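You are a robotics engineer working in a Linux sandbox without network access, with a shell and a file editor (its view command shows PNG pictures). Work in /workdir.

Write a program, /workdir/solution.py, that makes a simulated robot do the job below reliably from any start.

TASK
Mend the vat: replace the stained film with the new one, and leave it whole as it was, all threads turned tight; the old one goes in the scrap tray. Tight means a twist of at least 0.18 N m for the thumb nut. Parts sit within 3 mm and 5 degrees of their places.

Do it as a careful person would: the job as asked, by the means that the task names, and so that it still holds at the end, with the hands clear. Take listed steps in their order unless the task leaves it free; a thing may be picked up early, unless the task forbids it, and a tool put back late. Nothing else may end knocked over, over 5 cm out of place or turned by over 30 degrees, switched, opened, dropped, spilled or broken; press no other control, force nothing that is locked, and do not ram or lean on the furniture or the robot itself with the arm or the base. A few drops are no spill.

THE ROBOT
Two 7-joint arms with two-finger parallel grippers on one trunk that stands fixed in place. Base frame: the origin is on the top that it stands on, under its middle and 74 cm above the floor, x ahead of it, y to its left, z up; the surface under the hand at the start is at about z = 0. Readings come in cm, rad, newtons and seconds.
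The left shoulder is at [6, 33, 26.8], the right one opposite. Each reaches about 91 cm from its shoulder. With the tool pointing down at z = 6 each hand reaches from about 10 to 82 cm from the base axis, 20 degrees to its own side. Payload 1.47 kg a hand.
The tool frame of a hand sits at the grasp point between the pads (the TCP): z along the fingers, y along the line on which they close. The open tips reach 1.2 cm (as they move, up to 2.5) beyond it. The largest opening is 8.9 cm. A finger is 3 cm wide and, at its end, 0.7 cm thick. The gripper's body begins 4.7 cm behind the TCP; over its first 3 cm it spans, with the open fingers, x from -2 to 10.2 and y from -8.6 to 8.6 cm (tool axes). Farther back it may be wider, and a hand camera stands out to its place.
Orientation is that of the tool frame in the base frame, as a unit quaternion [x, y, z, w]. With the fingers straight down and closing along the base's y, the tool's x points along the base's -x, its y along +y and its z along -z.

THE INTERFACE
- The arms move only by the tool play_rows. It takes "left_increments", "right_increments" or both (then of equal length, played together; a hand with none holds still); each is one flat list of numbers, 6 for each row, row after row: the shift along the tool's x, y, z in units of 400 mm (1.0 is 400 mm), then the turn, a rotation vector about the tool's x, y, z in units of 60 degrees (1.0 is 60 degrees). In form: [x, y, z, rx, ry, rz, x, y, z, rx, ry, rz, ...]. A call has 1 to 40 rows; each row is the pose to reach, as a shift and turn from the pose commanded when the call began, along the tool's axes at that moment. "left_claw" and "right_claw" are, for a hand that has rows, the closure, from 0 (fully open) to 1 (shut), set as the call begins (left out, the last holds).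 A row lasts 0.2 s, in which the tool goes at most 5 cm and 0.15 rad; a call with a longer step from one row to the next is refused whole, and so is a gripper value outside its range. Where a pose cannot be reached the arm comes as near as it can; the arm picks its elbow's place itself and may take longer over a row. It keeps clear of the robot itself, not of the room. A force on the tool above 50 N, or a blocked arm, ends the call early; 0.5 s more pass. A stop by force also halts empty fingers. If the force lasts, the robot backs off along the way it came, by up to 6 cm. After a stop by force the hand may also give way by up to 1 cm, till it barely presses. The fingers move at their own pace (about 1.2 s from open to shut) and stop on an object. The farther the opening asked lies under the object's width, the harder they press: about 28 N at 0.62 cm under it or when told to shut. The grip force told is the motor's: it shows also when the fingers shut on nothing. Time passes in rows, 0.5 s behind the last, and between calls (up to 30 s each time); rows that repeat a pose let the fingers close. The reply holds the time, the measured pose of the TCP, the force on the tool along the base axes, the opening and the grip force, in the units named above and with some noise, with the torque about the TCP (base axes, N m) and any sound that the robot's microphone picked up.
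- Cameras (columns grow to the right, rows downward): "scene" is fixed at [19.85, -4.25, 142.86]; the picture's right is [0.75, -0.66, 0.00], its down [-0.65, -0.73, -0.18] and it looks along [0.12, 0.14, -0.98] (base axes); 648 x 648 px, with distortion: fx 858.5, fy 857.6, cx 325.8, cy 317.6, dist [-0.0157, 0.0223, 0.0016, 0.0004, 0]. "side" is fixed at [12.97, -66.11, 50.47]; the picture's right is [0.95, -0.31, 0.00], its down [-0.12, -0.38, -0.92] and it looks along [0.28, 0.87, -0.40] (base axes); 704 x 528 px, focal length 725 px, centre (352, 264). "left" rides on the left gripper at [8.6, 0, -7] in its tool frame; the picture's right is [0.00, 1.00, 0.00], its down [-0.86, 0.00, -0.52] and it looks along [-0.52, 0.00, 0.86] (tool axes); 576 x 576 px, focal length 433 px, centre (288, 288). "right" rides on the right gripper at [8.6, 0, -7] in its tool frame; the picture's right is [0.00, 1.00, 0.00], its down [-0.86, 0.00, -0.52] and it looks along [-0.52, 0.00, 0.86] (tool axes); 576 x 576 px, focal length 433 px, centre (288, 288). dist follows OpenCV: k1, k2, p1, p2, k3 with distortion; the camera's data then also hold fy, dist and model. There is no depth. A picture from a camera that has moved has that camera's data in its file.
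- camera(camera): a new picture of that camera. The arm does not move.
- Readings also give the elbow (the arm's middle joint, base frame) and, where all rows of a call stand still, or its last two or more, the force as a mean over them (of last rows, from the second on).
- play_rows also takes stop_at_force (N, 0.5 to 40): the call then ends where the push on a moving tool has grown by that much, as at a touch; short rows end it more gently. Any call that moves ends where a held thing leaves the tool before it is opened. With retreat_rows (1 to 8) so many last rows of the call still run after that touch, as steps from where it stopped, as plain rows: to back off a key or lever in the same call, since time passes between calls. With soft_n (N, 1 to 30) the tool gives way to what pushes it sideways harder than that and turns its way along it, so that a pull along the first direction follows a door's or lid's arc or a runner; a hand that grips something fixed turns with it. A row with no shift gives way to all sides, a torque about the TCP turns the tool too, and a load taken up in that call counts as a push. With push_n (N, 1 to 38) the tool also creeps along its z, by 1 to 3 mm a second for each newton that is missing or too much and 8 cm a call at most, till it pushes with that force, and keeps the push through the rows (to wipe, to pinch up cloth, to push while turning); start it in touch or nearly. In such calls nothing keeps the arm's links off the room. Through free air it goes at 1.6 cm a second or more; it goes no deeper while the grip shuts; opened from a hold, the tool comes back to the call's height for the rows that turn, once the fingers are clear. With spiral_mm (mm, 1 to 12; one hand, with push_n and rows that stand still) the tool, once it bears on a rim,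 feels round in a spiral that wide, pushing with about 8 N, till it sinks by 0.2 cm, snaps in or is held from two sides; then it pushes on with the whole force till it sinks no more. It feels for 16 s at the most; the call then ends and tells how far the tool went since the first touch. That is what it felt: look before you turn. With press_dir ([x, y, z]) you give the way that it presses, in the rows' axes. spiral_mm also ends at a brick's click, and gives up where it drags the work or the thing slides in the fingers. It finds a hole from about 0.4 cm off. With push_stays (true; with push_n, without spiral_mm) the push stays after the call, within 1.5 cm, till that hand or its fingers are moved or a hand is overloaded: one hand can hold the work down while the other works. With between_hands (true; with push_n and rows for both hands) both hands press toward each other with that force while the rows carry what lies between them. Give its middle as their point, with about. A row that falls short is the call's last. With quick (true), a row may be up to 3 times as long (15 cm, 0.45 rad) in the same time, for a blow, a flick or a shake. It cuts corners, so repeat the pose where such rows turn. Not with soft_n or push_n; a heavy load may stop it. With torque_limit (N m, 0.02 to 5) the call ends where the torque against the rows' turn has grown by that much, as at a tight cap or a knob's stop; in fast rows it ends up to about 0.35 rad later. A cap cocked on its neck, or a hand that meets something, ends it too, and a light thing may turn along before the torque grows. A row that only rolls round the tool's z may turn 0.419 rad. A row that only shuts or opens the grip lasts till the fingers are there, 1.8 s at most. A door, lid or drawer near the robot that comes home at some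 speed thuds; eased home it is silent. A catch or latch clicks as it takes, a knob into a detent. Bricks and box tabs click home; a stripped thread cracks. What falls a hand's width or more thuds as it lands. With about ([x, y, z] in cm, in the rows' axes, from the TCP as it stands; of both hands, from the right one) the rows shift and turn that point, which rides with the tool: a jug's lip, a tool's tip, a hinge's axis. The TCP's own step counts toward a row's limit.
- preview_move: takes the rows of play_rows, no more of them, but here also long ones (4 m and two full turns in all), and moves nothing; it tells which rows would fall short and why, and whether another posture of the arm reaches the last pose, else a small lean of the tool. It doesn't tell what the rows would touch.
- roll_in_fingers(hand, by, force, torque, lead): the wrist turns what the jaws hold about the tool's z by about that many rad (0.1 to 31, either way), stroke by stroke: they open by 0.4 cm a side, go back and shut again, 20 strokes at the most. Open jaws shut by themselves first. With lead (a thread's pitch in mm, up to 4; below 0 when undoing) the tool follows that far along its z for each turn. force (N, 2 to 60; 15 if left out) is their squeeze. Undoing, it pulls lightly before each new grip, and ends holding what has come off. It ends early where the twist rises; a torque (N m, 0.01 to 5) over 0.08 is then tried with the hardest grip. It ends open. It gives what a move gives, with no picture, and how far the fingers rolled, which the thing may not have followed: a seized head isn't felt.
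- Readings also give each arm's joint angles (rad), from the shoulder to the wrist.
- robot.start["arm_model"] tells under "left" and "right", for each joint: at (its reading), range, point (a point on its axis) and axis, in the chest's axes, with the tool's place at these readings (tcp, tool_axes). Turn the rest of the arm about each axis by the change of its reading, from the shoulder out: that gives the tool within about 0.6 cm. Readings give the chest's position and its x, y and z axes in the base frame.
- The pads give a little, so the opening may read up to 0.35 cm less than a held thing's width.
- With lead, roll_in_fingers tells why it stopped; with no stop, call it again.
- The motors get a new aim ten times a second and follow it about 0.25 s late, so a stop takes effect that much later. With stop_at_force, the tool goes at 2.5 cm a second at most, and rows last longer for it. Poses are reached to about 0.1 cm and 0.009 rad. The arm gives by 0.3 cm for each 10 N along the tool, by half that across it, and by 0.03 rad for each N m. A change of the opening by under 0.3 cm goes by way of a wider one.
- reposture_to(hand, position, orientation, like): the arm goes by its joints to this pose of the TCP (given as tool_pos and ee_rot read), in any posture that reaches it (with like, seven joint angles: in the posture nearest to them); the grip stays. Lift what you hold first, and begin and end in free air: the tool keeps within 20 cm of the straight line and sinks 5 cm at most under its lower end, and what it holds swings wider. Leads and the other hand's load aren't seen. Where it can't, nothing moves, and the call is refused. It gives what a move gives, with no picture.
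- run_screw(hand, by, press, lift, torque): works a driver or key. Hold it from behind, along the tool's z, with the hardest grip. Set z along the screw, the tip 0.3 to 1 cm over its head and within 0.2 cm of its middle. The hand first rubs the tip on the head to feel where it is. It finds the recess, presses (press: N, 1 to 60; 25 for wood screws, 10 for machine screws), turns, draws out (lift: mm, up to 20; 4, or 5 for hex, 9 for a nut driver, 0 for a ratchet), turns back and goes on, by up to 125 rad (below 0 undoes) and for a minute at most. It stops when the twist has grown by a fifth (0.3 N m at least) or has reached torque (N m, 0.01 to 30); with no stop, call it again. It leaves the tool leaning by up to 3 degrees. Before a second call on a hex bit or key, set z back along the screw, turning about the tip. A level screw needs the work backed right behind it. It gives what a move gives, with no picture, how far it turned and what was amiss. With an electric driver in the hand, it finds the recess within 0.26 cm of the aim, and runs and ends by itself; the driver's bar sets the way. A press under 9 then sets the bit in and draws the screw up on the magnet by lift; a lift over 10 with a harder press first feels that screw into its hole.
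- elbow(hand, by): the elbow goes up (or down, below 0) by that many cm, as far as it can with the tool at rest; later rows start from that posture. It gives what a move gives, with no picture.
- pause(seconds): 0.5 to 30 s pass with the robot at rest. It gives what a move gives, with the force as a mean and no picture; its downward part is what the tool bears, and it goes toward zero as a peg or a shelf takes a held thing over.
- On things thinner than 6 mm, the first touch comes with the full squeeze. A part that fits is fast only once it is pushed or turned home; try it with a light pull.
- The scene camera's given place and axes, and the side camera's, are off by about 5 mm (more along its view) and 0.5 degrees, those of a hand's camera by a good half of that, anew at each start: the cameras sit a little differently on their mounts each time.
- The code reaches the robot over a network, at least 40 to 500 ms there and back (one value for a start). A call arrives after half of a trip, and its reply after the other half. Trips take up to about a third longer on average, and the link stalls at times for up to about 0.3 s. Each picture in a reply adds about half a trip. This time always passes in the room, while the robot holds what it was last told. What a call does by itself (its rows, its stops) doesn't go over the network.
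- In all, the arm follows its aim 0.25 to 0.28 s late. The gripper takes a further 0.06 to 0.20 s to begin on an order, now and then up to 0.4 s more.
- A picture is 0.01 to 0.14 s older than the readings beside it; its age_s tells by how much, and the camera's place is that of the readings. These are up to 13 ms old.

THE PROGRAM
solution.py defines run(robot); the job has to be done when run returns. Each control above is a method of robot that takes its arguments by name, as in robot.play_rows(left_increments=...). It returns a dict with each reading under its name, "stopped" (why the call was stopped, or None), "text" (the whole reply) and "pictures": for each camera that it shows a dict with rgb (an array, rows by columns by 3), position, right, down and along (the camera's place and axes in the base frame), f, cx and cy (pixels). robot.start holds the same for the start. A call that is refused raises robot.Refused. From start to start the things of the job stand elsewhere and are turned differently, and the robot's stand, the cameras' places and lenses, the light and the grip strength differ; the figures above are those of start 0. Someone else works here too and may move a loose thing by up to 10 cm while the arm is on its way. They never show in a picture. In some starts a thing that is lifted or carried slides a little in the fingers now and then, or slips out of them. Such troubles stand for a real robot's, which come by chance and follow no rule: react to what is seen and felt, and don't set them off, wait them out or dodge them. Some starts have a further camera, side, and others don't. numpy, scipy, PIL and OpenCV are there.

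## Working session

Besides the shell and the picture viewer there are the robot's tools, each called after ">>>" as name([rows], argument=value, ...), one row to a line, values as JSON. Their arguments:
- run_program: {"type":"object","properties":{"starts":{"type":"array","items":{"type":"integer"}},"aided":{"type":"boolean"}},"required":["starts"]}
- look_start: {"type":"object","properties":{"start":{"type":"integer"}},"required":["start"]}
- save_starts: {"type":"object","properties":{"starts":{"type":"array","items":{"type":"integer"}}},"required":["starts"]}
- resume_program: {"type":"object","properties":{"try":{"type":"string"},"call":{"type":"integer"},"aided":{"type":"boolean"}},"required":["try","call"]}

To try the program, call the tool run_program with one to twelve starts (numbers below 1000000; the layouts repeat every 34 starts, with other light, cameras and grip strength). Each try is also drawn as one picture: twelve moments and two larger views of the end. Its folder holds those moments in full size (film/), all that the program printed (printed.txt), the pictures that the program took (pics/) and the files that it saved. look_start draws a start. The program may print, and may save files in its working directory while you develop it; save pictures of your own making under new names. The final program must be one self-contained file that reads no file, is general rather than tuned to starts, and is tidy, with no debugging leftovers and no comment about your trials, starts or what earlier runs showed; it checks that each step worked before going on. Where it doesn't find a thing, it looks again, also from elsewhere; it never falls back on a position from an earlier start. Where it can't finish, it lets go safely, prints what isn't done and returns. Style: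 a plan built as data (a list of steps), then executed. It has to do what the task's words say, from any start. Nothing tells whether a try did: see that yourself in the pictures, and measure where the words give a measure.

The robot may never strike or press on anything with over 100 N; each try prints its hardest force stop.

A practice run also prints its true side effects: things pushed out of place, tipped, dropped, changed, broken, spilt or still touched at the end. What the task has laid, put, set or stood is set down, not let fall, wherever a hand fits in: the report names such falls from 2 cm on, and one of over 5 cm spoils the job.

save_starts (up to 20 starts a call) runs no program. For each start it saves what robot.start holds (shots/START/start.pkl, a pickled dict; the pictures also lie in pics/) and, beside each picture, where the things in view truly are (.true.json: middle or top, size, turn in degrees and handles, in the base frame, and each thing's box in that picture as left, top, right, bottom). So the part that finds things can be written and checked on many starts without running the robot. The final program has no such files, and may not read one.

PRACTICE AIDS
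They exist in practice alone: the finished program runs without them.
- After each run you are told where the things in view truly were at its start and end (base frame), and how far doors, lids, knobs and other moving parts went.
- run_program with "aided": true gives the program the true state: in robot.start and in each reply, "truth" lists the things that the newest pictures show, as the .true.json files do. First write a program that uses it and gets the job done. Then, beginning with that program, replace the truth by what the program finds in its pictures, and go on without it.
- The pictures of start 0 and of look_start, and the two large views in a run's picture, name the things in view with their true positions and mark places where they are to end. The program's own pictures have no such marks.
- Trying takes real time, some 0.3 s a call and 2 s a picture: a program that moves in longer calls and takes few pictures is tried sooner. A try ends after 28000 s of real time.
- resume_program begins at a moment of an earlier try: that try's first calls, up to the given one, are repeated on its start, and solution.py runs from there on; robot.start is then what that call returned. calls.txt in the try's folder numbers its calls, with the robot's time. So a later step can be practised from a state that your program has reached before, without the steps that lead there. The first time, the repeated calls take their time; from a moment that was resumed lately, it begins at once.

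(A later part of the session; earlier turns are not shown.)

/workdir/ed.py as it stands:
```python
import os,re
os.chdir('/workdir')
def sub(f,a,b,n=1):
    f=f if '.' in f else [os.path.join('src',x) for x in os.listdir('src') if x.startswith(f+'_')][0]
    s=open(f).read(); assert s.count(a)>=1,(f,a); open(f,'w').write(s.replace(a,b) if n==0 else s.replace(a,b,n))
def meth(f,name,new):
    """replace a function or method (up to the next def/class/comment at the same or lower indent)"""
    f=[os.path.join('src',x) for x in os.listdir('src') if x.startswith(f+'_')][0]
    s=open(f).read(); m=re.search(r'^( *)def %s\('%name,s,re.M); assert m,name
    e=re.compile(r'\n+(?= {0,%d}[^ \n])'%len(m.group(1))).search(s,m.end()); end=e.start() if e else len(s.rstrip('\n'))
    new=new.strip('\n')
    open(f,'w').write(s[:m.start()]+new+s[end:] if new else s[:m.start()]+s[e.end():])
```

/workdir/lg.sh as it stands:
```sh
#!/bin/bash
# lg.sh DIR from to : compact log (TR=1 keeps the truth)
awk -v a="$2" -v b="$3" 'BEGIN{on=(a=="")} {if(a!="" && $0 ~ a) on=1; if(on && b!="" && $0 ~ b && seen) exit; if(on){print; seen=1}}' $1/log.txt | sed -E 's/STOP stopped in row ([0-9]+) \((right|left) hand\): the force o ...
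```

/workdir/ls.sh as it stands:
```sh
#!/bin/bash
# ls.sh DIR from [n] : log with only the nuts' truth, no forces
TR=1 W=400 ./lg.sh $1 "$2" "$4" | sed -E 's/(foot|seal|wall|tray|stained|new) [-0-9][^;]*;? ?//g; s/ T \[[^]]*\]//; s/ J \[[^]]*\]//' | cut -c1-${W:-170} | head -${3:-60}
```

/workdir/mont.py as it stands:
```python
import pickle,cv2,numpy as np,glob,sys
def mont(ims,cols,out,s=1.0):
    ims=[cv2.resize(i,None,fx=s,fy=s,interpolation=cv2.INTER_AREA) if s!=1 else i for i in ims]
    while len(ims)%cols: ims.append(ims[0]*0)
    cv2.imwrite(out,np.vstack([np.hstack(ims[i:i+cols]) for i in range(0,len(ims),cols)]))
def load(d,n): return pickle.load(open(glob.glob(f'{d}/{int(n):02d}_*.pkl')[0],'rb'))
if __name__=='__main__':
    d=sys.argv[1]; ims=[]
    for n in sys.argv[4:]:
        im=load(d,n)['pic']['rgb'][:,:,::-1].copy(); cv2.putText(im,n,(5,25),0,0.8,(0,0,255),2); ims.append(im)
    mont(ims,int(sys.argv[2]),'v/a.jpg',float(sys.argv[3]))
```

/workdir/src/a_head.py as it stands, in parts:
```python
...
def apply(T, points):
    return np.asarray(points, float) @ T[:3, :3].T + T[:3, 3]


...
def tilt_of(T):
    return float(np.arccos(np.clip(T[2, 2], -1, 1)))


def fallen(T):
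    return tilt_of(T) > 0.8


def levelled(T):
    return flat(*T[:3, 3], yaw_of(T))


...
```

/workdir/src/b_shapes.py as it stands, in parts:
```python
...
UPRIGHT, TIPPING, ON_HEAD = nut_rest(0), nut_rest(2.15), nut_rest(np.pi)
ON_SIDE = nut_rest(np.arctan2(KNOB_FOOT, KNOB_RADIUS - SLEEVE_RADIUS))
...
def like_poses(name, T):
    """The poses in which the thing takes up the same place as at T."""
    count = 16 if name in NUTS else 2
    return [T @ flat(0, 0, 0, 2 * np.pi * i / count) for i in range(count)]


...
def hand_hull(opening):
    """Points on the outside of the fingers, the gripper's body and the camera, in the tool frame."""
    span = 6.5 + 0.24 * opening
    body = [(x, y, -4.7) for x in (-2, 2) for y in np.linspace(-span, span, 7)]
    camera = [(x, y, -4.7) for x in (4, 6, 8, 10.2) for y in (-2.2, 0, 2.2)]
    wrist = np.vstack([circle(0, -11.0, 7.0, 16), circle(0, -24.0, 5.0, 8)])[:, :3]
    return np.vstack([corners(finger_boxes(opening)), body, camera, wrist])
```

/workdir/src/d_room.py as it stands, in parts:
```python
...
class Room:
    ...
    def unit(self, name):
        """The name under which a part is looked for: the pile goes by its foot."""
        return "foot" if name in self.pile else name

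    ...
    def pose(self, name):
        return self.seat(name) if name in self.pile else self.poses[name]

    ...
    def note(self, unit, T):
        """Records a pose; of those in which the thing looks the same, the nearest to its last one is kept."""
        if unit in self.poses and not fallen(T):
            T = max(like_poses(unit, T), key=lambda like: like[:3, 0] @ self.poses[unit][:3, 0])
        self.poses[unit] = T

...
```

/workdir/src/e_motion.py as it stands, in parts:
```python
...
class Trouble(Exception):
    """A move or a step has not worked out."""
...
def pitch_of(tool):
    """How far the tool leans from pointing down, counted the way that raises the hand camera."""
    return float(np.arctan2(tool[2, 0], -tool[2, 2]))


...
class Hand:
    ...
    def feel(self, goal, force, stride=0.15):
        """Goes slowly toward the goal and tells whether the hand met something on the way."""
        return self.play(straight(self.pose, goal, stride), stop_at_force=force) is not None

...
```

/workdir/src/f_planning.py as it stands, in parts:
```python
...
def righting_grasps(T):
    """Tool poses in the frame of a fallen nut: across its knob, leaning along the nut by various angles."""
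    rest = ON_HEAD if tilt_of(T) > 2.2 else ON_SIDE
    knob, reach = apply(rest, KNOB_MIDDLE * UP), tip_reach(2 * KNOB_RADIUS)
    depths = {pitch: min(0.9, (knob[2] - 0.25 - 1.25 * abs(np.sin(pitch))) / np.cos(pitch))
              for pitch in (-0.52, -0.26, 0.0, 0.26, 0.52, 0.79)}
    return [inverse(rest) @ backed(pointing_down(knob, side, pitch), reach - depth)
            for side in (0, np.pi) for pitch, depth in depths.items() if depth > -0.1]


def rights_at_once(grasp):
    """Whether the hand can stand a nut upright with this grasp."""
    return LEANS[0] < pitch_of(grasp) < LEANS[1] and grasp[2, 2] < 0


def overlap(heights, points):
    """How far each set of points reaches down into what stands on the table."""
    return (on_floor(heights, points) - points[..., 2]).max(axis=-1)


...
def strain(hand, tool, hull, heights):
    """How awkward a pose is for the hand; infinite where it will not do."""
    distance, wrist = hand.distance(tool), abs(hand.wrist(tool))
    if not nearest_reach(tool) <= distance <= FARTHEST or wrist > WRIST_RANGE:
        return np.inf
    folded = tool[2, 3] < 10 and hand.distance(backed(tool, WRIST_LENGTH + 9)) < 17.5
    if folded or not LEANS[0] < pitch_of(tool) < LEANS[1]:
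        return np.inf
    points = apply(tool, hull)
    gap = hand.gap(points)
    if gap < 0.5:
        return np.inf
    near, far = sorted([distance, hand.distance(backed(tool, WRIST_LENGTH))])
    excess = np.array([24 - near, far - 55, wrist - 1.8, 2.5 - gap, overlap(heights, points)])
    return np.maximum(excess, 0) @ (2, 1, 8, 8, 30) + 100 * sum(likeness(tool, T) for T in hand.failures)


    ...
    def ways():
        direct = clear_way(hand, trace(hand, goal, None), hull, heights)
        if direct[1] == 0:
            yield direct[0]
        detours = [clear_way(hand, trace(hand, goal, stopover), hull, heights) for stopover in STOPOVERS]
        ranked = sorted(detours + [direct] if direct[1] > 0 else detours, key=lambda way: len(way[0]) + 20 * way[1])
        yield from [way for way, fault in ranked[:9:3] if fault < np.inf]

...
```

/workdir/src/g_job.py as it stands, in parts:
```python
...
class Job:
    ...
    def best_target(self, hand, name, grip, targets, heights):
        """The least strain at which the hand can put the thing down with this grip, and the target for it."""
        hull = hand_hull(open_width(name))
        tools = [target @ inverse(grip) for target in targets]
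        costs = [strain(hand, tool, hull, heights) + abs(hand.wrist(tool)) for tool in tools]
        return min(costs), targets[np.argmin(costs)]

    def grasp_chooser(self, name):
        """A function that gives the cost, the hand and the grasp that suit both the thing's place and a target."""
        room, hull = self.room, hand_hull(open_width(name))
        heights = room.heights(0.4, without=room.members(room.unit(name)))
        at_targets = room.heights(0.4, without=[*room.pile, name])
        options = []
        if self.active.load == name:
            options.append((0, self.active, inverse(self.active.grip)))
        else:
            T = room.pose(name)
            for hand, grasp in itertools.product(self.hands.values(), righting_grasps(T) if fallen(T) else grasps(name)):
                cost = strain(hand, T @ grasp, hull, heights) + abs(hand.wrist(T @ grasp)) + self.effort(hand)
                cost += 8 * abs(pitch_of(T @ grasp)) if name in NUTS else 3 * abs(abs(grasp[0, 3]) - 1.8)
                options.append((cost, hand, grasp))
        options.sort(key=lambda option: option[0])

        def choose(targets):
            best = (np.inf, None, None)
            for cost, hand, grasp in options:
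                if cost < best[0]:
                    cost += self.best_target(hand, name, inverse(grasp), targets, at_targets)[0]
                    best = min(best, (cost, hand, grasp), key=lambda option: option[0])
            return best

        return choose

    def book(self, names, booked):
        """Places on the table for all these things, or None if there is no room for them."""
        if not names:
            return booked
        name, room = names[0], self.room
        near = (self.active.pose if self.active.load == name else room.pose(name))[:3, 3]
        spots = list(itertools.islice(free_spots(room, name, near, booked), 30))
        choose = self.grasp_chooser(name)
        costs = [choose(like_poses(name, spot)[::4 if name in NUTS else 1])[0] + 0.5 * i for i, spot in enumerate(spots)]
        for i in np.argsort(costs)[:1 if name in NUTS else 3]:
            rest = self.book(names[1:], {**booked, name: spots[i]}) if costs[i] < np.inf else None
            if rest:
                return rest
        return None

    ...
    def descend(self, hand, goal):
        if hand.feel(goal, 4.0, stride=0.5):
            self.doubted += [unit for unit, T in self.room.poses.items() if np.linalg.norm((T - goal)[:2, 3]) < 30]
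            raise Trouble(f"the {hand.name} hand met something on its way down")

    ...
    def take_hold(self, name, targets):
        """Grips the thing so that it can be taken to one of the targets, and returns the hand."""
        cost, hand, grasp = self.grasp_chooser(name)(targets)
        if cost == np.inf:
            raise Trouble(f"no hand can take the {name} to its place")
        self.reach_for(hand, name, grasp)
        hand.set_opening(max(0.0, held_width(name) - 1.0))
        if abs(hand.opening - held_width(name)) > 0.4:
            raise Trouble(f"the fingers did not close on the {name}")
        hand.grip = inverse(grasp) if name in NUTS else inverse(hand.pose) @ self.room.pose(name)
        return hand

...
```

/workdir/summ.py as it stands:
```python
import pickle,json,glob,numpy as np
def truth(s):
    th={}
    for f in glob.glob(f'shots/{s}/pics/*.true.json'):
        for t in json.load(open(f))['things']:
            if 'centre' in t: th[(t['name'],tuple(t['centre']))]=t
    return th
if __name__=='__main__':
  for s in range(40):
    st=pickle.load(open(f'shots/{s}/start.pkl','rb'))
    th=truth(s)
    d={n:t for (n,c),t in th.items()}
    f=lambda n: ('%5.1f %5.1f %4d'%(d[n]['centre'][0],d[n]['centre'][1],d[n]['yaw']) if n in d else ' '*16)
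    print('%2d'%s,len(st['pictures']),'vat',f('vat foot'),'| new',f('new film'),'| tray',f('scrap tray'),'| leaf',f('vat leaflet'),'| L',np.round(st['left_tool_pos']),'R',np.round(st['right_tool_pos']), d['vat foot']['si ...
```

>>> run_program(starts=[0,1,2,9], aided=true)

```text
start 0: the program ran to its end; ended at 809 s after 455 calls; force stops 0; side effects: none; picture: runs/026_start0/film.png
truly, at the start (base frame, cm): vat foot middle [15.3, 13.7, 2.5], turned -59.0 degrees; new film middle [36.1, -1.7, 0.5], turned 18.0 degrees; seal frame middle [15.3, 13.7, 2.2], turned -59.0 degrees; vat wall middle [15.3, 13.7, 4.0], turned -59.0 degrees; thumb nut middle [10.7, 21.4, 5.3], turned -59.0 degrees; thumb nut middle [19.9, 5.9, 5.3], turned -59.0 degrees; stained film middle [15.3, 13.7, 1.4], turned -59.0 degrees; scrap tray top [34.6, 44.5, 0.4], turned 0.0 degrees; vat leaflet middle [62.1, 2.9, 13.3], turned -91.0 degrees; scrap tray middle [34.6, 44.5, 1.3], turned 0.0 degrees; radar scanner middle [39.4, -24.5, 0.8], turned -93.0 degrees; life raft middle [33.1, -25.5, 1.1], turned -92.0 degrees
truly, at the end (base frame, cm): vat foot middle [29.1, 23.5, 2.5], turned -91.0 degrees; new film middle [36.1, -1.7, 0.5], turned 18.0 degrees; seal frame middle [29.1, 23.5, 2.2], turned -91.0 degrees; vat wall middle [29.1, 23.5, 4.0], turned -91.0 degrees; thumb nut middle [29.3, 32.5, 5.3], turned 18.0 degrees; thumb nut middle [28.9, 14.5, 5.3], turned -23.0 degrees; stained film middle [29.1, 23.5, 1.3], turned -91.0 degrees; scrap tray top [34.6, 44.5, 0.4], turned 0.0 degrees; scrap tray middle [34.6, 44.5, 1.3], turned 0.0 degrees; tug hull middle [30.1, -64.0, 3.7], turned -90.0 degrees; crane post middle [25.6, -39.5, 2.2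], turned -101.0 degrees; anchor windlass middle [33.1, -39.5, 1.2], turned -89.0 degrees; mast middle [39.6, -41.5, 2.6], turned -88.0 degrees; bollard middle [25.6, -32.5, 1.0], turned -102.0 degrees; smoke stack middle [33.1, -32.5, 2.0], turned -81.0 degrees; crane jib middle [39.7, -32.7, 1.2], turned -92.0 degrees
drop: the fingers did not close on the second nut
The vat is mended.

start 1: the program ran to its end; ended at 688 s after 423 calls; force stops 0; side effects: none; picture: runs/026_start1/film.png
truly, at the start (base frame, cm): vat foot middle [22.6, -10.2, 2.5], turned -124.0 degrees; new film middle [29.3, -40.0, 0.5], turned -4.0 degrees; seal frame middle [22.6, -10.2, 2.2], turned -124.0 degrees; vat wall middle [22.6, -10.2, 4.0], turned -124.0 degrees; thumb nut middle [27.7, -2.8, 5.3], turned -124.0 degrees; thumb nut middle [17.6, -17.6, 5.3], turned -124.0 degrees; stained film middle [22.6, -10.2, 1.4], turned -124.0 degrees; scrap tray top [34.6, 14.5, 0.4], turned 0.0 degrees; vat leaflet middle [53.1, -24.5, 13.3], turned -95.0 degrees; scrap tray middle [34.6, 14.5, 1.3], turned 0.0 degrees
truly, at the end (base frame, cm): vat foot middle [20.8, -6.3, 2.5], turned -125.0 degrees; new film middle [29.3, -40.0, 0.5], turned -4.0 degrees; seal frame middle [20.8, -6.3, 2.3], turned -125.0 degrees; vat wall middle [20.8, -6.3, 4.0], turned -125.0 degrees; thumb nut middle [12.1, 6.1, 1.8], turned 58.0 degrees; thumb nut middle [38.1, 0.9, 1.8], turned -113.0 degrees; stained film middle [20.8, -6.3, 1.4], turned -125.0 degrees; scrap tray top [34.6, 14.5, 0.4], turned 0.0 degrees; scrap tray middle [34.6, 14.5, 1.3], turned 0.0 degrees
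drop: the fingers did not close on the first nut
drop: the first nut has moved
stand: the right hand met something on its way down
stand: the right hand met something on its way down
stand: the right hand met something on its way down
stand: the right hand met something on its way down
stand: the right hand met something on its way down
stand: the right hand met something on its way down
stand: the right hand met something on its way down
stand: the right hand did not arrive: it fell short
letting go: there is no clear way for the right hand
Not done: stand; screw on the first nut; screw on the second nut; tighten the second nut; tighten the first nut

start 2: the program ran to its end; ended at 818 s after 527 calls; force stops 0; side effects: none; picture: runs/026_start2/film.png
truly, at the start (base frame, cm): vat foot middle [15.9, -15.1, 2.5], turned -41.0 degrees; new film middle [34.4, -38.8, 0.5], turned 14.0 degrees; seal frame middle [15.9, -15.1, 2.2], turned -41.0 degrees; vat wall middle [15.9, -15.1, 4.0], turned -41.0 degrees; thumb nut middle [9.1, -9.1, 5.3], turned -41.0 degrees; thumb nut middle [22.7, -21.0, 5.3], turned -41.0 degrees; stained film middle [15.9, -15.1, 1.4], turned -41.0 degrees; scrap tray top [34.6, 14.5, 0.4], turned 0.0 degrees; radar scanner middle [39.4, -54.5, 0.8], turned -93.0 degrees; life raft middle [33.1, -55.5, 1.1], turned -92.0 degrees; vat leaflet middle [62.1, -5.9, 13.3], turned -94.0 degrees; deckhouse middle [47.1, -63.0, 1.7], turned -91.0 degrees; smoke stack middle [33.1, -62.5, 2.0], turned -81.0 degrees; crane jib middle [39.7, -62.7, 1.2], turned -92.0 degrees; towing post middle [25.6, -55.5, 1.4], turned -86.0 degrees; scrap tray middle [34.6, 14.5, 1.3], turned 0.0 degrees
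truly, at the end (base frame, cm): vat foot middle [21.9, -20.2, 2.5], turned -42.0 degrees; new film middle [34.4, -38.8, 0.5], turned 14.0 degrees; seal frame middle [21.9, -20.2, 2.2], turned -42.0 degrees; vat wall middle [21.9, -20.2, 4.0], turned -42.0 degrees; thumb nut middle [15.2, -14.1, 5.3], turned 116.0 degrees; thumb nut middle [28.6, -26.2, 5.3], turned 114.0 degrees; stained film middle [21.9, -20.2, 1.3], turned -42.0 degrees; scrap tray top [34.6, 14.5, 0.4], turned 0.0 degrees; vent cap middle [28.3, 52.0, 1.3], turned -90.0 degrees; charcoal cartridge middle [36.8, 58.0, 2.9], turned -90.0 degrees; filter chassis middle [26.8, 73.0, 1.1], turned -90.0 degrees; scrap tray middle [34.6, 14.5, 1.3], turned 0.0 degrees
stand: the first nut has moved
The vat is mended.

start 9: the program ran to its end; ended at 1111 s after 899 calls; force stops 0; side effects: none; picture: runs/026_start9/film.png
truly, at the start (base frame, cm): vat foot middle [18.9, -10.9, 2.5], turned -78.0 degrees; new film middle [31.8, -22.1, 0.5], turned 29.0 degrees; seal frame middle [18.9, -10.9, 2.2], turned -78.0 degrees; vat wall middle [18.9, -10.9, 4.0], turned -78.0 degrees; thumb nut middle [17.0, -2.1, 5.3], turned -78.0 degrees; thumb nut middle [20.8, -19.7, 5.3], turned -78.0 degrees; stained film middle [18.9, -10.9, 1.4], turned -78.0 degrees; scrap tray top [34.6, 24.5, 0.4], turned 0.0 degrees; vat leaflet middle [59.7, -8.7, 13.3], turned -88.0 degrees; scrap tray middle [34.6, 24.5, 1.3], turned 0.0 degrees
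truly, at the end (base frame, cm): 
drop: the fingers did not close on the first nut
stand: the second nut does not stay upright
stand: the second nut does not stay upright
stand: the second nut does not stay upright
stand: the second nut does not stay upright
stand: the second nut does not stay upright
stand: the second nut does not stay upright
stand: the second nut does not stay upright
stand: the second nut does not stay upright
Not done: stand; screw on the first nut; screw on the second nut; tighten the second nut; tighten the first nut
```

```bash
cd /workdir; for s in 0 1; do echo == $s; grep -n -B14 "did not close" runs/026_start$s/log.txt | sed -E 's/(foot|seal|wall|tray|stained|new) [-0-9][^;]*;? ?//g; s/ T \[[^]]*\]//; s/ J \[[^]]*\]//; s/ +/ /g' | cut -c1-150 | grep -v " play"; done; echo; echo == 1;  ./ls.sh runs/026_start1 "TROUBLE the first nut has moved" 60 | cut -c1-160 | sed -E 's/ F \[[^]]*\]//'
```

```text
== 0
186- [pic 28 left] nut 33.0 8.0 0.0 y89; nut 19.0 9.0 0.0 y-115; 
187-sight first nut <33.13 7.92 0.00 y135.0 t0.0> m0.94 n150 c0.91
188- search <33.13 7.92 0.00 y-0.0 t0.0> m0.94 n149 c0.90
189-STEP drop
191- [pic 29 left] nut 33.0 8.0 0.0 y89; nut 19.0 9.0 0.0 y-115; 
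192-sight second nut <19.13 8.98 0.00 y-67.5 t0.0> m0.88 n124 c0.87
193- search <19.12 8.98 0.00 y-0.0 t0.0> m0.89 n119 c0.87
198:TROUBLE the fingers did not close on the second nut
== 1
130- [pic 19 right] nut 35.9 0.0 0.0 y30; nut 32.0 -18.0 0.0 y-122; 
131-sight second nut <32.10 -17.95 0.00 y22.5 t0.0> m0.82 n118 c0.89
132- search <32.10 -17.95 0.00 y0.0 t0.0> m0.84 n115 c0.89
133-STEP drop
135- [pic 20 right] nut 35.9 0.0 0.0 y30; nut 32.0 -18.0 0.0 y-122; 
136-sight first nut <35.94 0.05 0.00 y45.0 t0.0> m0.84 n124 c0.89
137- search <35.94 0.05 0.00 y0.0 t0.0> m0.86 n119 c0.89
143:TROUBLE the fingers did not close on the first nut

== 1
TROUBLE the first nut has moved
350.5 r play1 claw=0.41 p [39.06,-12.92,13.81] psi 44.92 tilt 0.1 op 5.26/0
351.4 r play1 force=15.0 p [39.06,-12.92,13.81] psi 44.92 tilt 0.1 op 5.26/0
353.5 r play6 claw=0.0 p [41.35,-14.89,25.5] psi 27.46 tilt 14.2 op 8.85/0
[pic 27 right] nut 39.7 -4.7 0.0 y34; nut 38.6 -15.0 -1.1 y-39 t76; 
sight first nut <37.99 -16.56 0.68 y65.0 t75.4> m0.90 n151 c0.87
search <37.99 -16.56 0.68 y65.1 t75.4> m0.90 n151 c0.87
STEP stand
sweep first nut 17.24 right [-2.9,2.9]
stand up <37.99 -16.56 0.68 y65.0 t75.4> [77.662,40.63,83.473,inf] 128 61
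358.2 r play8 claw=0.55 p [39.3,-14.06,11.93] psi 64.84 tilt 0.3 op 3.99/0
[pic 28 right] nut 39.7 -4.7 0.0 y34; nut 38.6 -15.0 -1.1 y-39 t76; 
sight first nut <37.90 -16.57 0.68 y65.1 t75.4> m0.89 n145 c0.87
search <37.90 -16.57 0.68 y65.0 t75.4> m0.89 n145 c0.87
361.1 r play2  p [39.1,-14.1,9.01] psi 65.35 tilt 0.2 op 3.99/0
364.3 r play12 force=4.0 p [38.98,-13.96,3.3] psi 65.19 tilt 0.2 op 3.99/0
365.4 r play2  p [39.13,-14.03,3.11] psi 65.19 tilt 0.4 op 3.99/0
366.9 r play1 claw=0.82 p [39.11,-13.96,3.12] psi 64.68 tilt 0.4 op 2.64/25
368.4 r play4 force=9.0 p [39.08,-13.97,4.55] psi 64.68 tilt 0.3 op 2.64/26
[pic 29 right] nut 39.7 -4.7 0.0 y34; nut 38.6 -15.0 0.3 y-39 t76; 
held first nut <37.84 -16.59 2.08 y63.6 t74.9> m0.77 n128 c0.92 (-0.09 -0.01 0.12 | -0.03 0.49 -0.00)
371.3 r play8  p [39.01,1.1,7.32] psi 45.54 tilt 0.5 op 2.64/25
[pic 30 right] nut 39.7 -4.7 0.0 y34; nut 38.2 0.2 3.1 y-57 t76; 
held first nut <36.97 -0.98 4.91 y46.1 t75.4> m0.80 n128 c0.93 (0.01 0.02 -0.04 | -0.01 -0.07 -0.00)
374.0 r play8 force=4.0 p [39.18,0.99,3.7] psi 44.52 tilt 0.5 op 2.64/25
376.1 r play12 force=2.0 p [39.17,1.02,3.09] psi 45.03 tilt 0.6 op 2.64/25 TOUCH r7
377.4 r play1 claw=0.55 p [39.17,1.02,3.09] psi 45.03 tilt 0.6 op 3.98/0
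378.9 r play4  p [39.1,0.95,12.09] psi 45.03 tilt 0.6 op 3.98/0
[pic 31 right] nut 39.7 -4.7 0.0 y34; nut 38.3 0.2 -1.1 y-58 t76; 
sight first nut <37.11 -1.03 0.68 y45.5 t75.4> m0.91 n145 c0.87
search <37.11 -1.03 0.68 y44.5 t75.4> m0.90 n145 c0.87
sweep first nut 17.24 right [-2.9,2.9]
stand up <37.11 -1.03 0.68 y45.5 t75.4> [21.364,40.035,82.344,inf] 128 74
382.7 r play7 claw=0.55 p [42.98,4.94,10.85] psi 45.53 tilt 29.6 op 3.98/0
[pic 32 right] nut 39.7 -4.7 0.0 y34; nut 38.3 0.2 -1.1 y-58 t76; 
sight first nut <37.04 -1.03 0.68 y44.5 t75.4> m0.92 n107 c0.97
search <40.84 2.99 -0.00 y0.0 t0.0> m0.34 n149 c0.65
385.4 r play2  p [41.96,3.75,8.43] psi 44.58 tilt 29.8 op 3.98/0
388.5 r play12 force=4.0 p [39.48,1.56,3.18] psi 44.58 tilt 29.8 op 3.98/0
389.6 r play2  p [39.82,1.61,3.08] psi 44.63 tilt 29.8 op 3.98/0
390.7 r play2  p [39.71,1.58,3.08] psi 44.09 tilt 29.9 op 3.98/0
392.2 r play1 claw=0.82 p [39.72,1.58,3.08] psi 44.09 tilt 29.9 op 2.66/26
393.7 r play4 force=9.0 p [39.69,1.56,4.66] psi 44.09 tilt 29.9 op 2.66/26
[pic 33 right] nut 39.7 -4.7 0.0 y34; nut 38.3 0.2 0.4 y-58 t76; 
held first nut <37.10 -0.89 2.41 y45.0 t77.1> m0.79 n98 c0.98 (0.11 -0.04 -0.20 | -0.04 -1.59 -0.00)
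398.1 r play14  p [36.69,0.4,7.9] psi 22.79 tilt 47.2 op 2.66/25
[pic 34 right] nut 39.7 -4.7 0.0 y34; nut 38.1 0.9 3.7 y-112 t2; 
held first nut <37.99 0.98 3.95 y22.8 t0.6> m0.75 n95 c0.99 (0.03 -0.01 -0.01 | -0.01 -0.54 0.00)
400.5 r play7 force=4.0 p [36.65,0.42,4.58] psi 22.25 tilt 47.8 op 2.66/26
402.7 r play13 force=2.0 p [36.64,0.38,4.13] psi 22.25 tilt 47.8 op 2.66/26 TOUCH r7
404.0 r play1 claw=0.55 p [36.64,0.38,4.12] psi 22.25 tilt 47.8 op 4.05/0
405.6 r play4  p [30.5,-2.24,10.19] psi 22.45 tilt 47.8 op 4.05/0
[pic 35 right] nut 39.7 -4.7 0.0 y34; nut 38.1 0.9 0.0 y-113; 
sight first nut <38.10 0.96 0.00 y22.5 t0.0> m0.90 n114 c0.92
search <38.10 0.96 0.00 y-0.0 t0.0> m0.90 n113 c0.92
STEP drop
409.3 r play11 claw=0.55 p [39.85,-4.63,13.72] psi 45.03 tilt 0.2 op 4.05/0
[pic 36 right] nut 39.7 -4.7 0.0 y34; nut 38.1 0.9 0.0 y-113; 
sight second nut <39.75 -4.65 0.00 y90.0 t0.0> m0.89 n119 c0.89
search <39.74 -4.65 0.00 y-0.0 t0.0> m0.89 n119 c0.89
```

```bash
cd /workdir && grep -n "STEP\|stand up\|TROUB" runs/026_start9/log.txt | cut -c1-150 | sed -n 5,26p
```

```text
137:STEP drop
167:STEP stand
168:STEP drop
197:STEP stand
199:stand up <29.19 2.40 0.68 y-141.9 t75.4> [63.432, 40.361, 82.437, inf] 128 67
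222:stand up <43.02 7.96 0.68 y-134.4 t75.4> [6.914, 40.056, 83.438, inf] 128 71
244:STEP drop
255:TROUBLE the fingers did not close on the first nut
258:STEP stand
259:STEP drop
291:STEP stand
293:stand up <42.74 -9.12 3.50 y36.0 t180.0> [inf, inf, 125.114, 120.052] 128 70
316:stand up <43.79 4.97 3.50 y45.0 t180.0> [inf, inf, 124.271, 120.002] 128 76
340:stand up <43.88 4.93 3.50 y45.0 t180.0> [inf, inf, 124.272, 120.001] 128 76
363:stand up <43.95 5.00 3.50 y45.0 t180.0> [inf, inf, 124.274, 120.001] 128 76
385:TROUBLE the second nut does not stay upright
389:stand up <43.95 5.01 3.50 y45.0 t180.0> [inf, inf, 124.274, 120.001] 128 76
412:stand up <43.87 5.00 3.50 y45.0 t180.0> [inf, inf, 124.273, 120.002] 128 76
435:stand up <43.95 4.99 3.50 y45.0 t180.0> [inf, inf, 124.273, 120.0] 128 76
463:stand up <43.94 4.92 3.50 y45.0 t180.0> [inf, inf, 124.272, 120.001] 128 76
486:TROUBLE the second nut does not stay upright
490:stand up <43.92 5.00 3.50 y45.0 t180.0> [inf, inf, 124.273, 120.001] 128 76
```

```bash
cd /workdir && sed -n 138,146p runs/026_start1/log.txt | cut -c1-220; sed -n 194,199p runs/026_start0/log.txt | cut -c1-220; n=$(grep -n "met something" runs/026_start1/log.txt | head -1 | cut -d: -f1); sed -n $((n-22)),$((n+3))p runs/026_start1/log.txt | sed -E 's/(seal|wall|tray|stained|new) [-0-9][^;]*;? ?//g; s/ T \[[^]]*\]//; s/ J \[[^]]*\]//; s/ +/ /g' | cut -c1-170; sed -n 165,166p runs/026_start9/log.txt | cut -c1-200
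```

```text
     299.1 r play2  p [36.04, -0.07, 10.74] psi 45.18 tilt 0.1 F [-0.5, -0.5, -1.6] T [0.05, -0.01, 0.0] op 4.01/0 J [0.8, 0.0, 0.0]  
     302.2 r play12 force=4.0 p [36.07, 0.14, 5.12] psi 45.13 tilt 0.0 F [0.2, -1.4, 0.1] T [0.0, 0.0, 0.01] op 4.01/0 J [0.8, 0.0, 0.1]  
     303.3 r play2  p [35.85, 0.0, 4.67] psi 44.67 tilt 0.0 F [0.2, -0.1, -0.4] T [-0.04, -0.05, -0.02] op 4.01/0 J [0.8, 0.0, 0.1]  
     304.4 r play2  p [35.97, 0.04, 4.69] psi 45.18 tilt 0.0 F [-1.6, 0.0, 0.5] T [0.0, 0.01, -0.02] op 4.01/0 J [0.8, 0.0, 0.1]  
     305.7 r play1 claw=0.82 p [35.97, 0.03, 4.68] psi 45.18 tilt 0.0 F [-0.1, -0.4, -0.1] T [0.04, 0.03, -0.01] op 1.64/0 J [0.8, 0.0, 0.1]  
TROUBLE the fingers did not close on the first nut
     307.0 r play1 claw=0.67 p [35.97, 0.03, 4.68] psi 45.18 tilt 0.0 F [0.1, -0.3, -1.0] T [-0.01, -0.01, -0.01] op 2.92/0 J [0.8, 0.0, 0.1]  
     310.7 r play15 force=15.0 p [35.93, 0.04, 11.89] psi 45.18 tilt 0.0 F [-1.1, -0.7, 0.5] T [0.0, 0.01, -0.02] op 2.92/0 J [0.8, 0.1, 0.1]  
STEP stand
     380.8 l play2  p [19.14, 9.09, 10.74] psi -67.51 tilt 0.2 F [-0.4, -0.1, 1.0] T [0.0, 0.01, -0.01] op 4.03/0 J [0.9, 0.2, -0.2]  
     384.0 l play12 force=4.0 p [19.08, 8.91, 4.88] psi -67.51 tilt 0.2 F [0.3, 0.1, 0.3] T [0.01, -0.01, 0.01] op 4.03/0 J [0.9, 0.3, -0.2]  
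     385.1 l play2  p [19.17, 8.98, 4.79] psi -67.57 tilt 0.4 F [-0.2, 0.2, 0.8] T [-0.02, 0.04, 0.02] op 4.03/0 J [0.9, 0.3, -0.2]  
     386.6 l play1 claw=0.82 p [19.17, 8.98, 4.79] psi -67.57 tilt 0.4 F [-0.7, -0.6, 1.5] T [0.02, 0.02, -0.01] op 1.62/0 J [0.9, 0.3, -0.2]  
TROUBLE the fingers did not close on the second nut
     387.9 l play1 claw=0.67 p [19.17, 8.97, 4.79] psi -67.57 tilt 0.4 F [0.3, 0.3, -0.1] T [-0.01, 0.0, 0.03] op 2.92/0 J [0.9, 0.3, -0.2]  
 429.4 r play7 force=15.0 p [16.94, 7.09, 12.07] psi 131.60 tilt 29.4 F [-0.1, -0.1, 0.2] op 2.32/0 
 432.3 r play10 claw=0.0 p [15.16, 7.43, 25.85] psi 77.52 tilt 25.7 F [-0.1, -0.4, 0.3] op 8.85/0 
 [pic 38 right] foot 20.7 -6.3 0.0 y-124; nut 16.7 8.3 -0.8 y74 t76; nut 38.1 0.9 0.0 y-113; 
sight second nut <15.44 8.95 -0.00 y-179.6 t0.0> m0.53 n110 c0.25
 search <16.34 9.98 0.68 y-73.9 t75.4> m0.93 n158 c0.87
 436.0 r play6 claw=0.0 p [22.56, -2.76, 25.42] psi 61.47 tilt 14.4 F [-0.3, -0.3, 0.8] op 8.85/0 
 [pic 39 right] foot 20.7 -6.3 0.0 y-124; nut 16.7 8.3 -0.8 y74 t76; nut 38.1 0.9 0.0 y-113; 
sight foot <20.80 -6.25 -0.00 y56.3 t0.0> m0.81 n1313 c0.79
 search <20.80 -6.25 -0.00 y56.3 t0.0> m0.82 n1313 c0.79
 440.7 r play7 claw=0.0 p [37.26, -0.23, 25.93] psi 46.49 tilt 25.8 F [0.0, 0.3, 0.6] op 8.85/0 
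 [pic 40 right] foot 20.7 -6.3 0.0 y-124; nut 16.7 8.3 -0.8 y74 t76; nut 38.1 0.9 0.0 y-113; 
sight first nut <38.21 0.97 0.00 y22.5 t0.0> m0.88 n108 c0.98
 search <38.21 0.97 0.00 y0.0 t0.0> m0.89 n109 c0.98
STEP stand
sweep second nut 21.98 right [-2.9, 2.9]
stand up <16.34 9.98 0.68 y-73.9 t75.4> [22.038, 40.602, 82.678, inf] 128 66
 444.9 r play11 claw=0.55 p [19.35, -0.15, 9.18] psi 105.87 tilt 45.7 F [-0.1, -0.7, -0.2] op 4.02/0 
 [pic 41 right] foot 20.7 -6.3 0.0 y-124; nut 16.7 8.3 -0.8 y74 t76; nut 38.1 0.9 0.0 y-113; 
sight second nut <16.24 9.94 0.68 y-73.3 t75.4> m0.90 n149 c0.92
 search <16.24 9.94 0.68 y-73.3 t75.4> m0.90 n149 c0.92
 447.2 r play2 p [18.65, 1.76, 7.26] psi 106.84 tilt 45.1 F [-2.2, 0.9, 5.2] op 4.02/0 
 448.4 r play12 force=4.0 p [18.63, 1.97, 7.03] psi 106.94 tilt 45.0 F [-0.7, 2.6, 0.0] op 4.02/0 STOP stopped in row 3 (right hand): the force on the tool changed by as 
TROUBLE the right hand met something on its way down
 449.7 r play1 claw=0.4 p [18.67, 1.82, 6.9] psi 106.77 tilt 45.1 F [0.8, 0.0, 0.8] op 5.29/0 
 452.6 r play11 force=15.0 p [18.64, 1.96, 12.09] psi 106.77 tilt 45.1 F [0.6, 0.1, 0.2] op 5.29/0 
 455.6 r play10 claw=0.0 p [22.64, -2.8, 25.57] psi 60.92 tilt 14.3 F [-0.9, 0.2, -0.6] op 8.89/0 
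sight second nut <31.16 -35.00 0.00 y-0.0 t0.0> m0.88 n131 c0.86
  search <31.16 -35.00 0.00 y-0.0 t0.0> m0.88 n131 c0.86
```

```bash
cd /workdir && cat fake.py | head -40; python3 - <<'E'
from dev import *
hull=hand_hull(4.0)
for g in righting_grasps(ON_HEAD):
    t=TIPPING@g; pts=apply(t,hull); i=pts[:,2].argmin()
    print(np.round(pitch_of(ON_HEAD@g),2), np.round(pitch_of(t),2), pts[i].round(2), hull[i].round(2), apply(ON_HEAD@g,hull)[:,2].min().round(2))
for g in righting_grasps(ON_SIDE):
    if rights_at_once(g): print('steep',np.round(pitch_of(ON_SIDE@g),2),apply(ON_SIDE@g,hull)[:,2].min().round(2), apply(g,hull)[:,2].min().round(2))
E
```

```text
"""dry run of the planning with a kinematic fake robot and an oracle in place of vision"""
from dev import *
import summ,time
class Fake:
    class Refused(Exception): pass
    def __init__(s,start):
        s.start=start; s.t=0; s.r={k:v for k,v in start.items() if k!='pictures'}
        s.T={n:toolpose(start[n+'_tool_pos'],start[n+'_ee_rot']) for n in('left','right')}
    def play_rows(s,**a):
        n='left' if 'left_increments' in a else 'right'
        rows=np.array(a[n+'_increments']).reshape(-1,6)*ROW_UNITS; assert len(rows)<=40
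        prev=np.eye(4); base=np.array([6,33 if n=='left' else -33,0]); sense=1 if n=='left' else -1
        J=list(s.r[n+'_joint angles'])
        for r in rows:
            P=pose(r[:3],r[3:]); d=inverse(prev)@P; tv=turn_of(d)
            assert np.linalg.norm(d[:3,3])<=5 and (np.linalg.norm(tv)<=0.15 or (np.linalg.norm(tv[:2])<1e-6 and abs(tv[2])<0.419)),d
            prev=P; T=s.T[n]@P; w=side_of(T)-bearing(T[:3,3]-base); J[6]=J[6]+wrap(sense*w-J[6]); assert abs(J[6])<3.05
            s.t+=0.2
        s.T[n]=T; s.t+=0.7
        s.r[n+'_joint angles']=J; s.r[n+'_tool_pos']=list(T[:3,3]); s.r[n+'_ee_rot']=list(Rotation.from_matrix(T[:3,:3]).as_quat()); s.r['stopped']=None
        if n+'_claw' in a:
            op=8.9*(1-a[n+'_claw']); s.r[n+'_opening']=2.6 if 1.5<op<1.8 else 0.9 if op<0.1 else op
        if a.get('stop_at_force')==2.0 or 'torque_limit' in a: s.r['stopped']='touch'
        return s.r
    def preview_move(s,**a): return {'text':'ok'}
    def roll_in_fingers(s,**a): s.r['stopped']='twist'; return s.r
def dry(d,sn,verbose=False):
    start=pickle.load(open(f'shots/{sn%34}/start.pkl','rb')); rob=Fake(start)
    vs=[vw(d,n) for n in range(1,5 if glob.glob(d+'/04_*') else 4)]; tr=sum([v.truth for v in vs],[])
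    job=Job(rob); log=[]
    for u in ('foot','new film','tray'): job.room.note(u,tpose(tr,u))
    job.room.read_floor(vs)
    Hand.look=lambda s:None; Job.sight=lambda *a:True; Job.check_load=lambda *a:None
    Job.calibrate=lambda s,h:setattr(h,'mount',1); Job.aim_at_seat=lambda s,h,v,t:t
    for name,y in SURVEY:
        if abs(y)<20: job.switch_to(job.hands[name])
        job.survey_view(name,y)
    out=''
    for title,step,args in PLAN[1:]:
        t0=rob.t; c0=time.time()
-0.26 0.73 [-0.91 -1.94  0.56] [-1.25  1.94  2.52] 0.25
0.0 0.99 [-0.39  2.84  0.18] [-1.25 -2.84  2.52] 0.25
0.26 1.25 [-15.01   0.    -1.  ] [ -7.   0. -11.] 0.25
-0.26 -1.25 [-10.03  -2.2   -6.01] [10.2 -2.2 -4.7] 0.25
0.0 -0.99 [-11.33  -2.2   -3.36] [10.2 -2.2 -4.7] 0.25
0.26 -0.73 [-12.39  -2.2   -0.05] [10.2 -2.2 -4.7] 0.25
steep -0.52 0.25 1.57
steep 0.79 0.25 1.94
```

```bash
cd /workdir && cat > /tmp/p.py <<'E'
from ed import *
sub('a','''def levelled(T):''','''def on_head(T):
    return tilt_of(T) > 2.4


def levelled(T):''')
sub('f','rest = ON_HEAD if tilt_of(T) > 2.2 else ON_SIDE','rest = ON_HEAD if on_head(T) else ON_SIDE')
sub('d','if unit in self.poses and not fallen(T):','if unit in self.poses and (on_head(T) or not fallen(T)):')
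sub('f','''    excess = np.array([24 - near, far - 55, wrist - 1.8, 2.5 - gap, overlap(heights, points)])
    return np.maximum(excess, 0) @ (2, 1, 8, 8, 30)''','''    approach = np.arange(0, 9, 1.5) if tool[2, 2] > -0.98 else np.zeros(1)
    swept = points - approach[:, None, None] * tool[:3, 2]
    excess = np.array([24 - near, far - 55, wrist - 1.8, 2.5 - gap, overlap(heights, swept).max()])
    return np.maximum(excess, 0) @ (2, 1, 8, 8, 60)''')
sub('g','''        if hand.feel(goal, 4.0, stride=0.5):
''','''        if hand.feel(goal, 4.0, stride=0.5):
            hand.failures.append(goal)
''')
sub('g','''    def grasp_chooser(self, name):
        """A function that gives the cost, the hand and the grasp that suit both the thing's place and a target."""''','''    def grasp_chooser(self, name, T=None):
        """A function that gives the cost, the hand and the grasp that suit both the thing's pose and a target."""''')
sub('g','''            T = room.pose(name)
            for hand, grasp in''','''            T = room.pose(name) if T is None else T
            for hand, grasp in''')
sub('g','''            choose = self.grasp_chooser(name)
            costs = [choose(targets)[0] + 40 * i if targets else np.inf for i, targets in enumerate(ways)]
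''','''            if hand.load is None and on_head(T):
                room.poses[name] = min(like_poses(name, T), key=lambda like: self.grasp_chooser(name, like)(ways[2])[0])
            choose = self.grasp_chooser(name)
            costs = [choose(targets)[0] + detour for targets, detour in zip(ways, (0, 40, 80, 200))]
''')
sub('g','''        return min(costs), targets[np.argmin(costs)]
''','''        return min(zip(costs, targets), key=lambda pair: pair[0], default=(np.inf, None))
''')
sub('g','''            raise Trouble(f"the fingers did not close on the {name}")''','''            self.doubted.append(self.room.unit(name))
            raise Trouble(f"the fingers did not close on the {name}")''')
E
python3 /tmp/p.py; grep -n -A16 "^stand up.*t180" runs/026_start[02]/log.txt | grep -E "stand up|sight|held|search" | head; grep -h "^stand up\|^twists" runs/026_start[02]/log.txt | cut -c1-140;  grep -n -B8 -A3 "TROUBLE the first nut has moved" runs/026_start2/log.txt | sed -E 's/(foot|seal|wall|tray|stained|new) [-0-9][^;]*;? ?//g; s/ T \[[^]]*\]//; s/ J \[[^]]*\]//; s/ +/ /g' | cut -c1-150
```

```text
stand up <47.99 26.01 0.68 y-143.1 t75.4> [7.245, 41.107, 84.388, inf] 128 70
stand up <48.56 24.76 0.68 y-141.2 t75.4> [7.307, 41.274, 84.497, inf] 128 71
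stand up <52.30 20.05 0.68 y-179.9 t75.4> [6.72, 42.411, 228.971, inf] 128 68
twists [0.0, 0.11, 0.15, 0.3, 0.29, 0.38]
twists [0.0, 0.11, 0.27, 0.25, 0.37]
stand up <27.22 -6.42 0.68 y81.5 t75.4> [14.521, 40.487, 83.732, inf] 128 86
stand up <39.08 -0.69 0.68 y71.4 t75.4> [12.09, 40.446, 82.72, inf] 128 91
stand up <35.60 -6.94 0.68 y-122.4 t75.4> [58.383, 40.386, 82.464, inf] 128 70
stand up <47.96 3.05 0.68 y-134.1 t75.4> [6.59, 40.189, 83.572, inf] 128 68
stand up <26.03 -4.56 0.68 y-57.0 t75.4> [6.39, 41.267, 83.335, inf] 128 88
stand up <25.80 -4.42 0.68 y136.2 t75.4> [5.55, 41.475, 83.562, inf] 128 69
twists [0.0, 0.08, 0.15, 0.29, 0.39]
twists [0.0, 0.05, 0.22, 0.27, 0.35]
185-held first nut <38.96 0.05 4.17 y45.0 t1.5> m0.87 n95 c0.98 (0.09 -0.02 -0.18 | -0.04 -1.17 -0.00)
186- 343.9 r play8 force=4.0 p [38.04, -1.06, 4.25] psi 45.05 tilt 48.3 F [0.1, -0.3, 1.3] op 2.76/27 
187- 345.0 r play13 force=2.0 p [38.01, -1.07, 4.26] psi 45.07 tilt 48.2 F [-0.6, -0.7, 1.7] op 2.76/28 STOP stopped in row 2 (right hand): the force 
188- 346.1 r play1 claw=0.55 p [38.03, -1.02, 4.25] psi 45.07 tilt 48.2 F [-0.3, -0.2, -0.2] op 4.00/0 
189- 347.5 r play4 p [33.21, -5.6, 10.1] psi 45.07 tilt 48.2 F [-0.1, -0.5, -0.2] op 4.00/0 
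190- [pic 28 right] nut 39.6 0.8 -0.3 y-18 t93; nut 41.9 -27.0 0.0 y138; 
191-sight first nut <39.03 0.02 0.00 y45.0 t0.0> m0.67 n117 c0.27
192- search <39.27 -0.69 0.68 y74.4 t75.4> m0.72 n162 c0.83
193:TROUBLE the first nut has moved
194- 350.1 r play1 claw=0.4 p [33.19, -5.6, 10.08] psi 45.07 tilt 48.2 F [0.5, 0.7, -0.5] op 5.31/0 
195- 351.5 r play4 force=15.0 p [33.13, -5.84, 11.96] psi 44.96 tilt 48.3 F [0.3, 0.1, -0.9] op 5.31/0 
196- 353.7 r play7 claw=0.0 p [38.35, -1.64, 25.68] psi 44.06 tilt 26.0 F [0.2, -0.4, 0.5] op 8.86/0 
```

```bash
cd /workdir && sed -n 170,190p runs/026_start2/log.txt | sed -E 's/(foot|seal|wall|tray|stained|new) [-0-9][^;]*;? ?//g; s/ T \[[^]]*\]//; s/ J \[[^]]*\]//; s/ +/ /g' | cut -c1-150; python3 mont.py runs/026_start2 3 0.8 26 27 28
```

```text
 324.9 r play14 claw=0.55 p [27.98, 1.48, 10.58] psi 81.73 tilt 30.1 F [0.0, 0.5, 0.8] op 3.94/0 
 [pic 25 right] nut 27.4 -4.6 -0.5 y4 t93; nut 41.9 -27.0 0.0 y138; 
sight first nut <26.61 -6.29 0.68 y76.3 t75.4> m0.63 n109 c0.96
 search <27.05 -6.36 0.68 y85.6 t75.4> m0.75 n109 c0.97
 327.9 r play2 p [27.7, 0.43, 8.33] psi 85.36 tilt 29.7 F [0.7, -0.5, 0.6] op 3.94/0 
 330.9 r play12 force=4.0 p [27.44, -2.58, 3.32] psi 85.77 tilt 29.8 F [0.7, -0.2, 0.0] op 3.94/0 
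 331.8 r play2 p [27.27, -2.64, 3.12] psi 85.79 tilt 29.7 F [-0.1, 1.1, -0.9] op 3.94/0 
 332.8 r play2 p [27.41, -2.63, 2.99] psi 85.30 tilt 29.8 F [-0.5, 0.3, 0.3] op 4.00/0 
 333.8 r play2 p [27.32, -2.59, 3.11] psi 85.79 tilt 29.7 F [-0.5, 0.0, -1.1] op 4.00/0 
 335.2 r play1 claw=0.82 p [27.32, -2.58, 3.12] psi 85.79 tilt 29.7 F [0.0, 0.8, 0.1] op 2.76/28 
 336.6 r play4 force=9.0 p [27.24, -2.64, 4.73] psi 85.79 tilt 29.7 F [0.3, -0.6, -0.1] op 2.76/27 
 [pic 26 right] nut 27.3 -4.7 1.1 y5 t93; nut 41.9 -27.0 0.0 y138; 
held first nut <27.00 -5.94 2.51 y86.1 t76.8> m0.86 n96 c0.98 (0.30 0.01 -0.37 | 0.03 -1.51 -0.00)
 341.6 r play15 p [38.03, -0.88, 7.71] psi 45.03 tilt 46.8 F [-0.5, -0.7, 0.2] op 2.76/28 
 [pic 27 right] nut 39.0 -0.1 3.2 y-17 t19; nut 41.9 -27.0 0.0 y138; 
held first nut <38.96 0.05 4.17 y45.0 t1.5> m0.87 n95 c0.98 (0.09 -0.02 -0.18 | -0.04 -1.17 -0.00)
 343.9 r play8 force=4.0 p [38.04, -1.06, 4.25] psi 45.05 tilt 48.3 F [0.1, -0.3, 1.3] op 2.76/27 
 345.0 r play13 force=2.0 p [38.01, -1.07, 4.26] psi 45.07 tilt 48.2 F [-0.6, -0.7, 1.7] op 2.76/28 STOP stopped in row 2 (right hand): the force on t
 346.1 r play1 claw=0.55 p [38.03, -1.02, 4.25] psi 45.07 tilt 48.2 F [-0.3, -0.2, -0.2] op 4.00/0 
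 347.5 r play4 p [33.21, -5.6, 10.1] psi 45.07 tilt 48.2 F [-0.1, -0.5, -0.2] op 4.00/0 
 [pic 28 right] nut 39.6 0.8 -0.3 y-18 t93; nut 41.9 -27.0 0.0 y138; 
```

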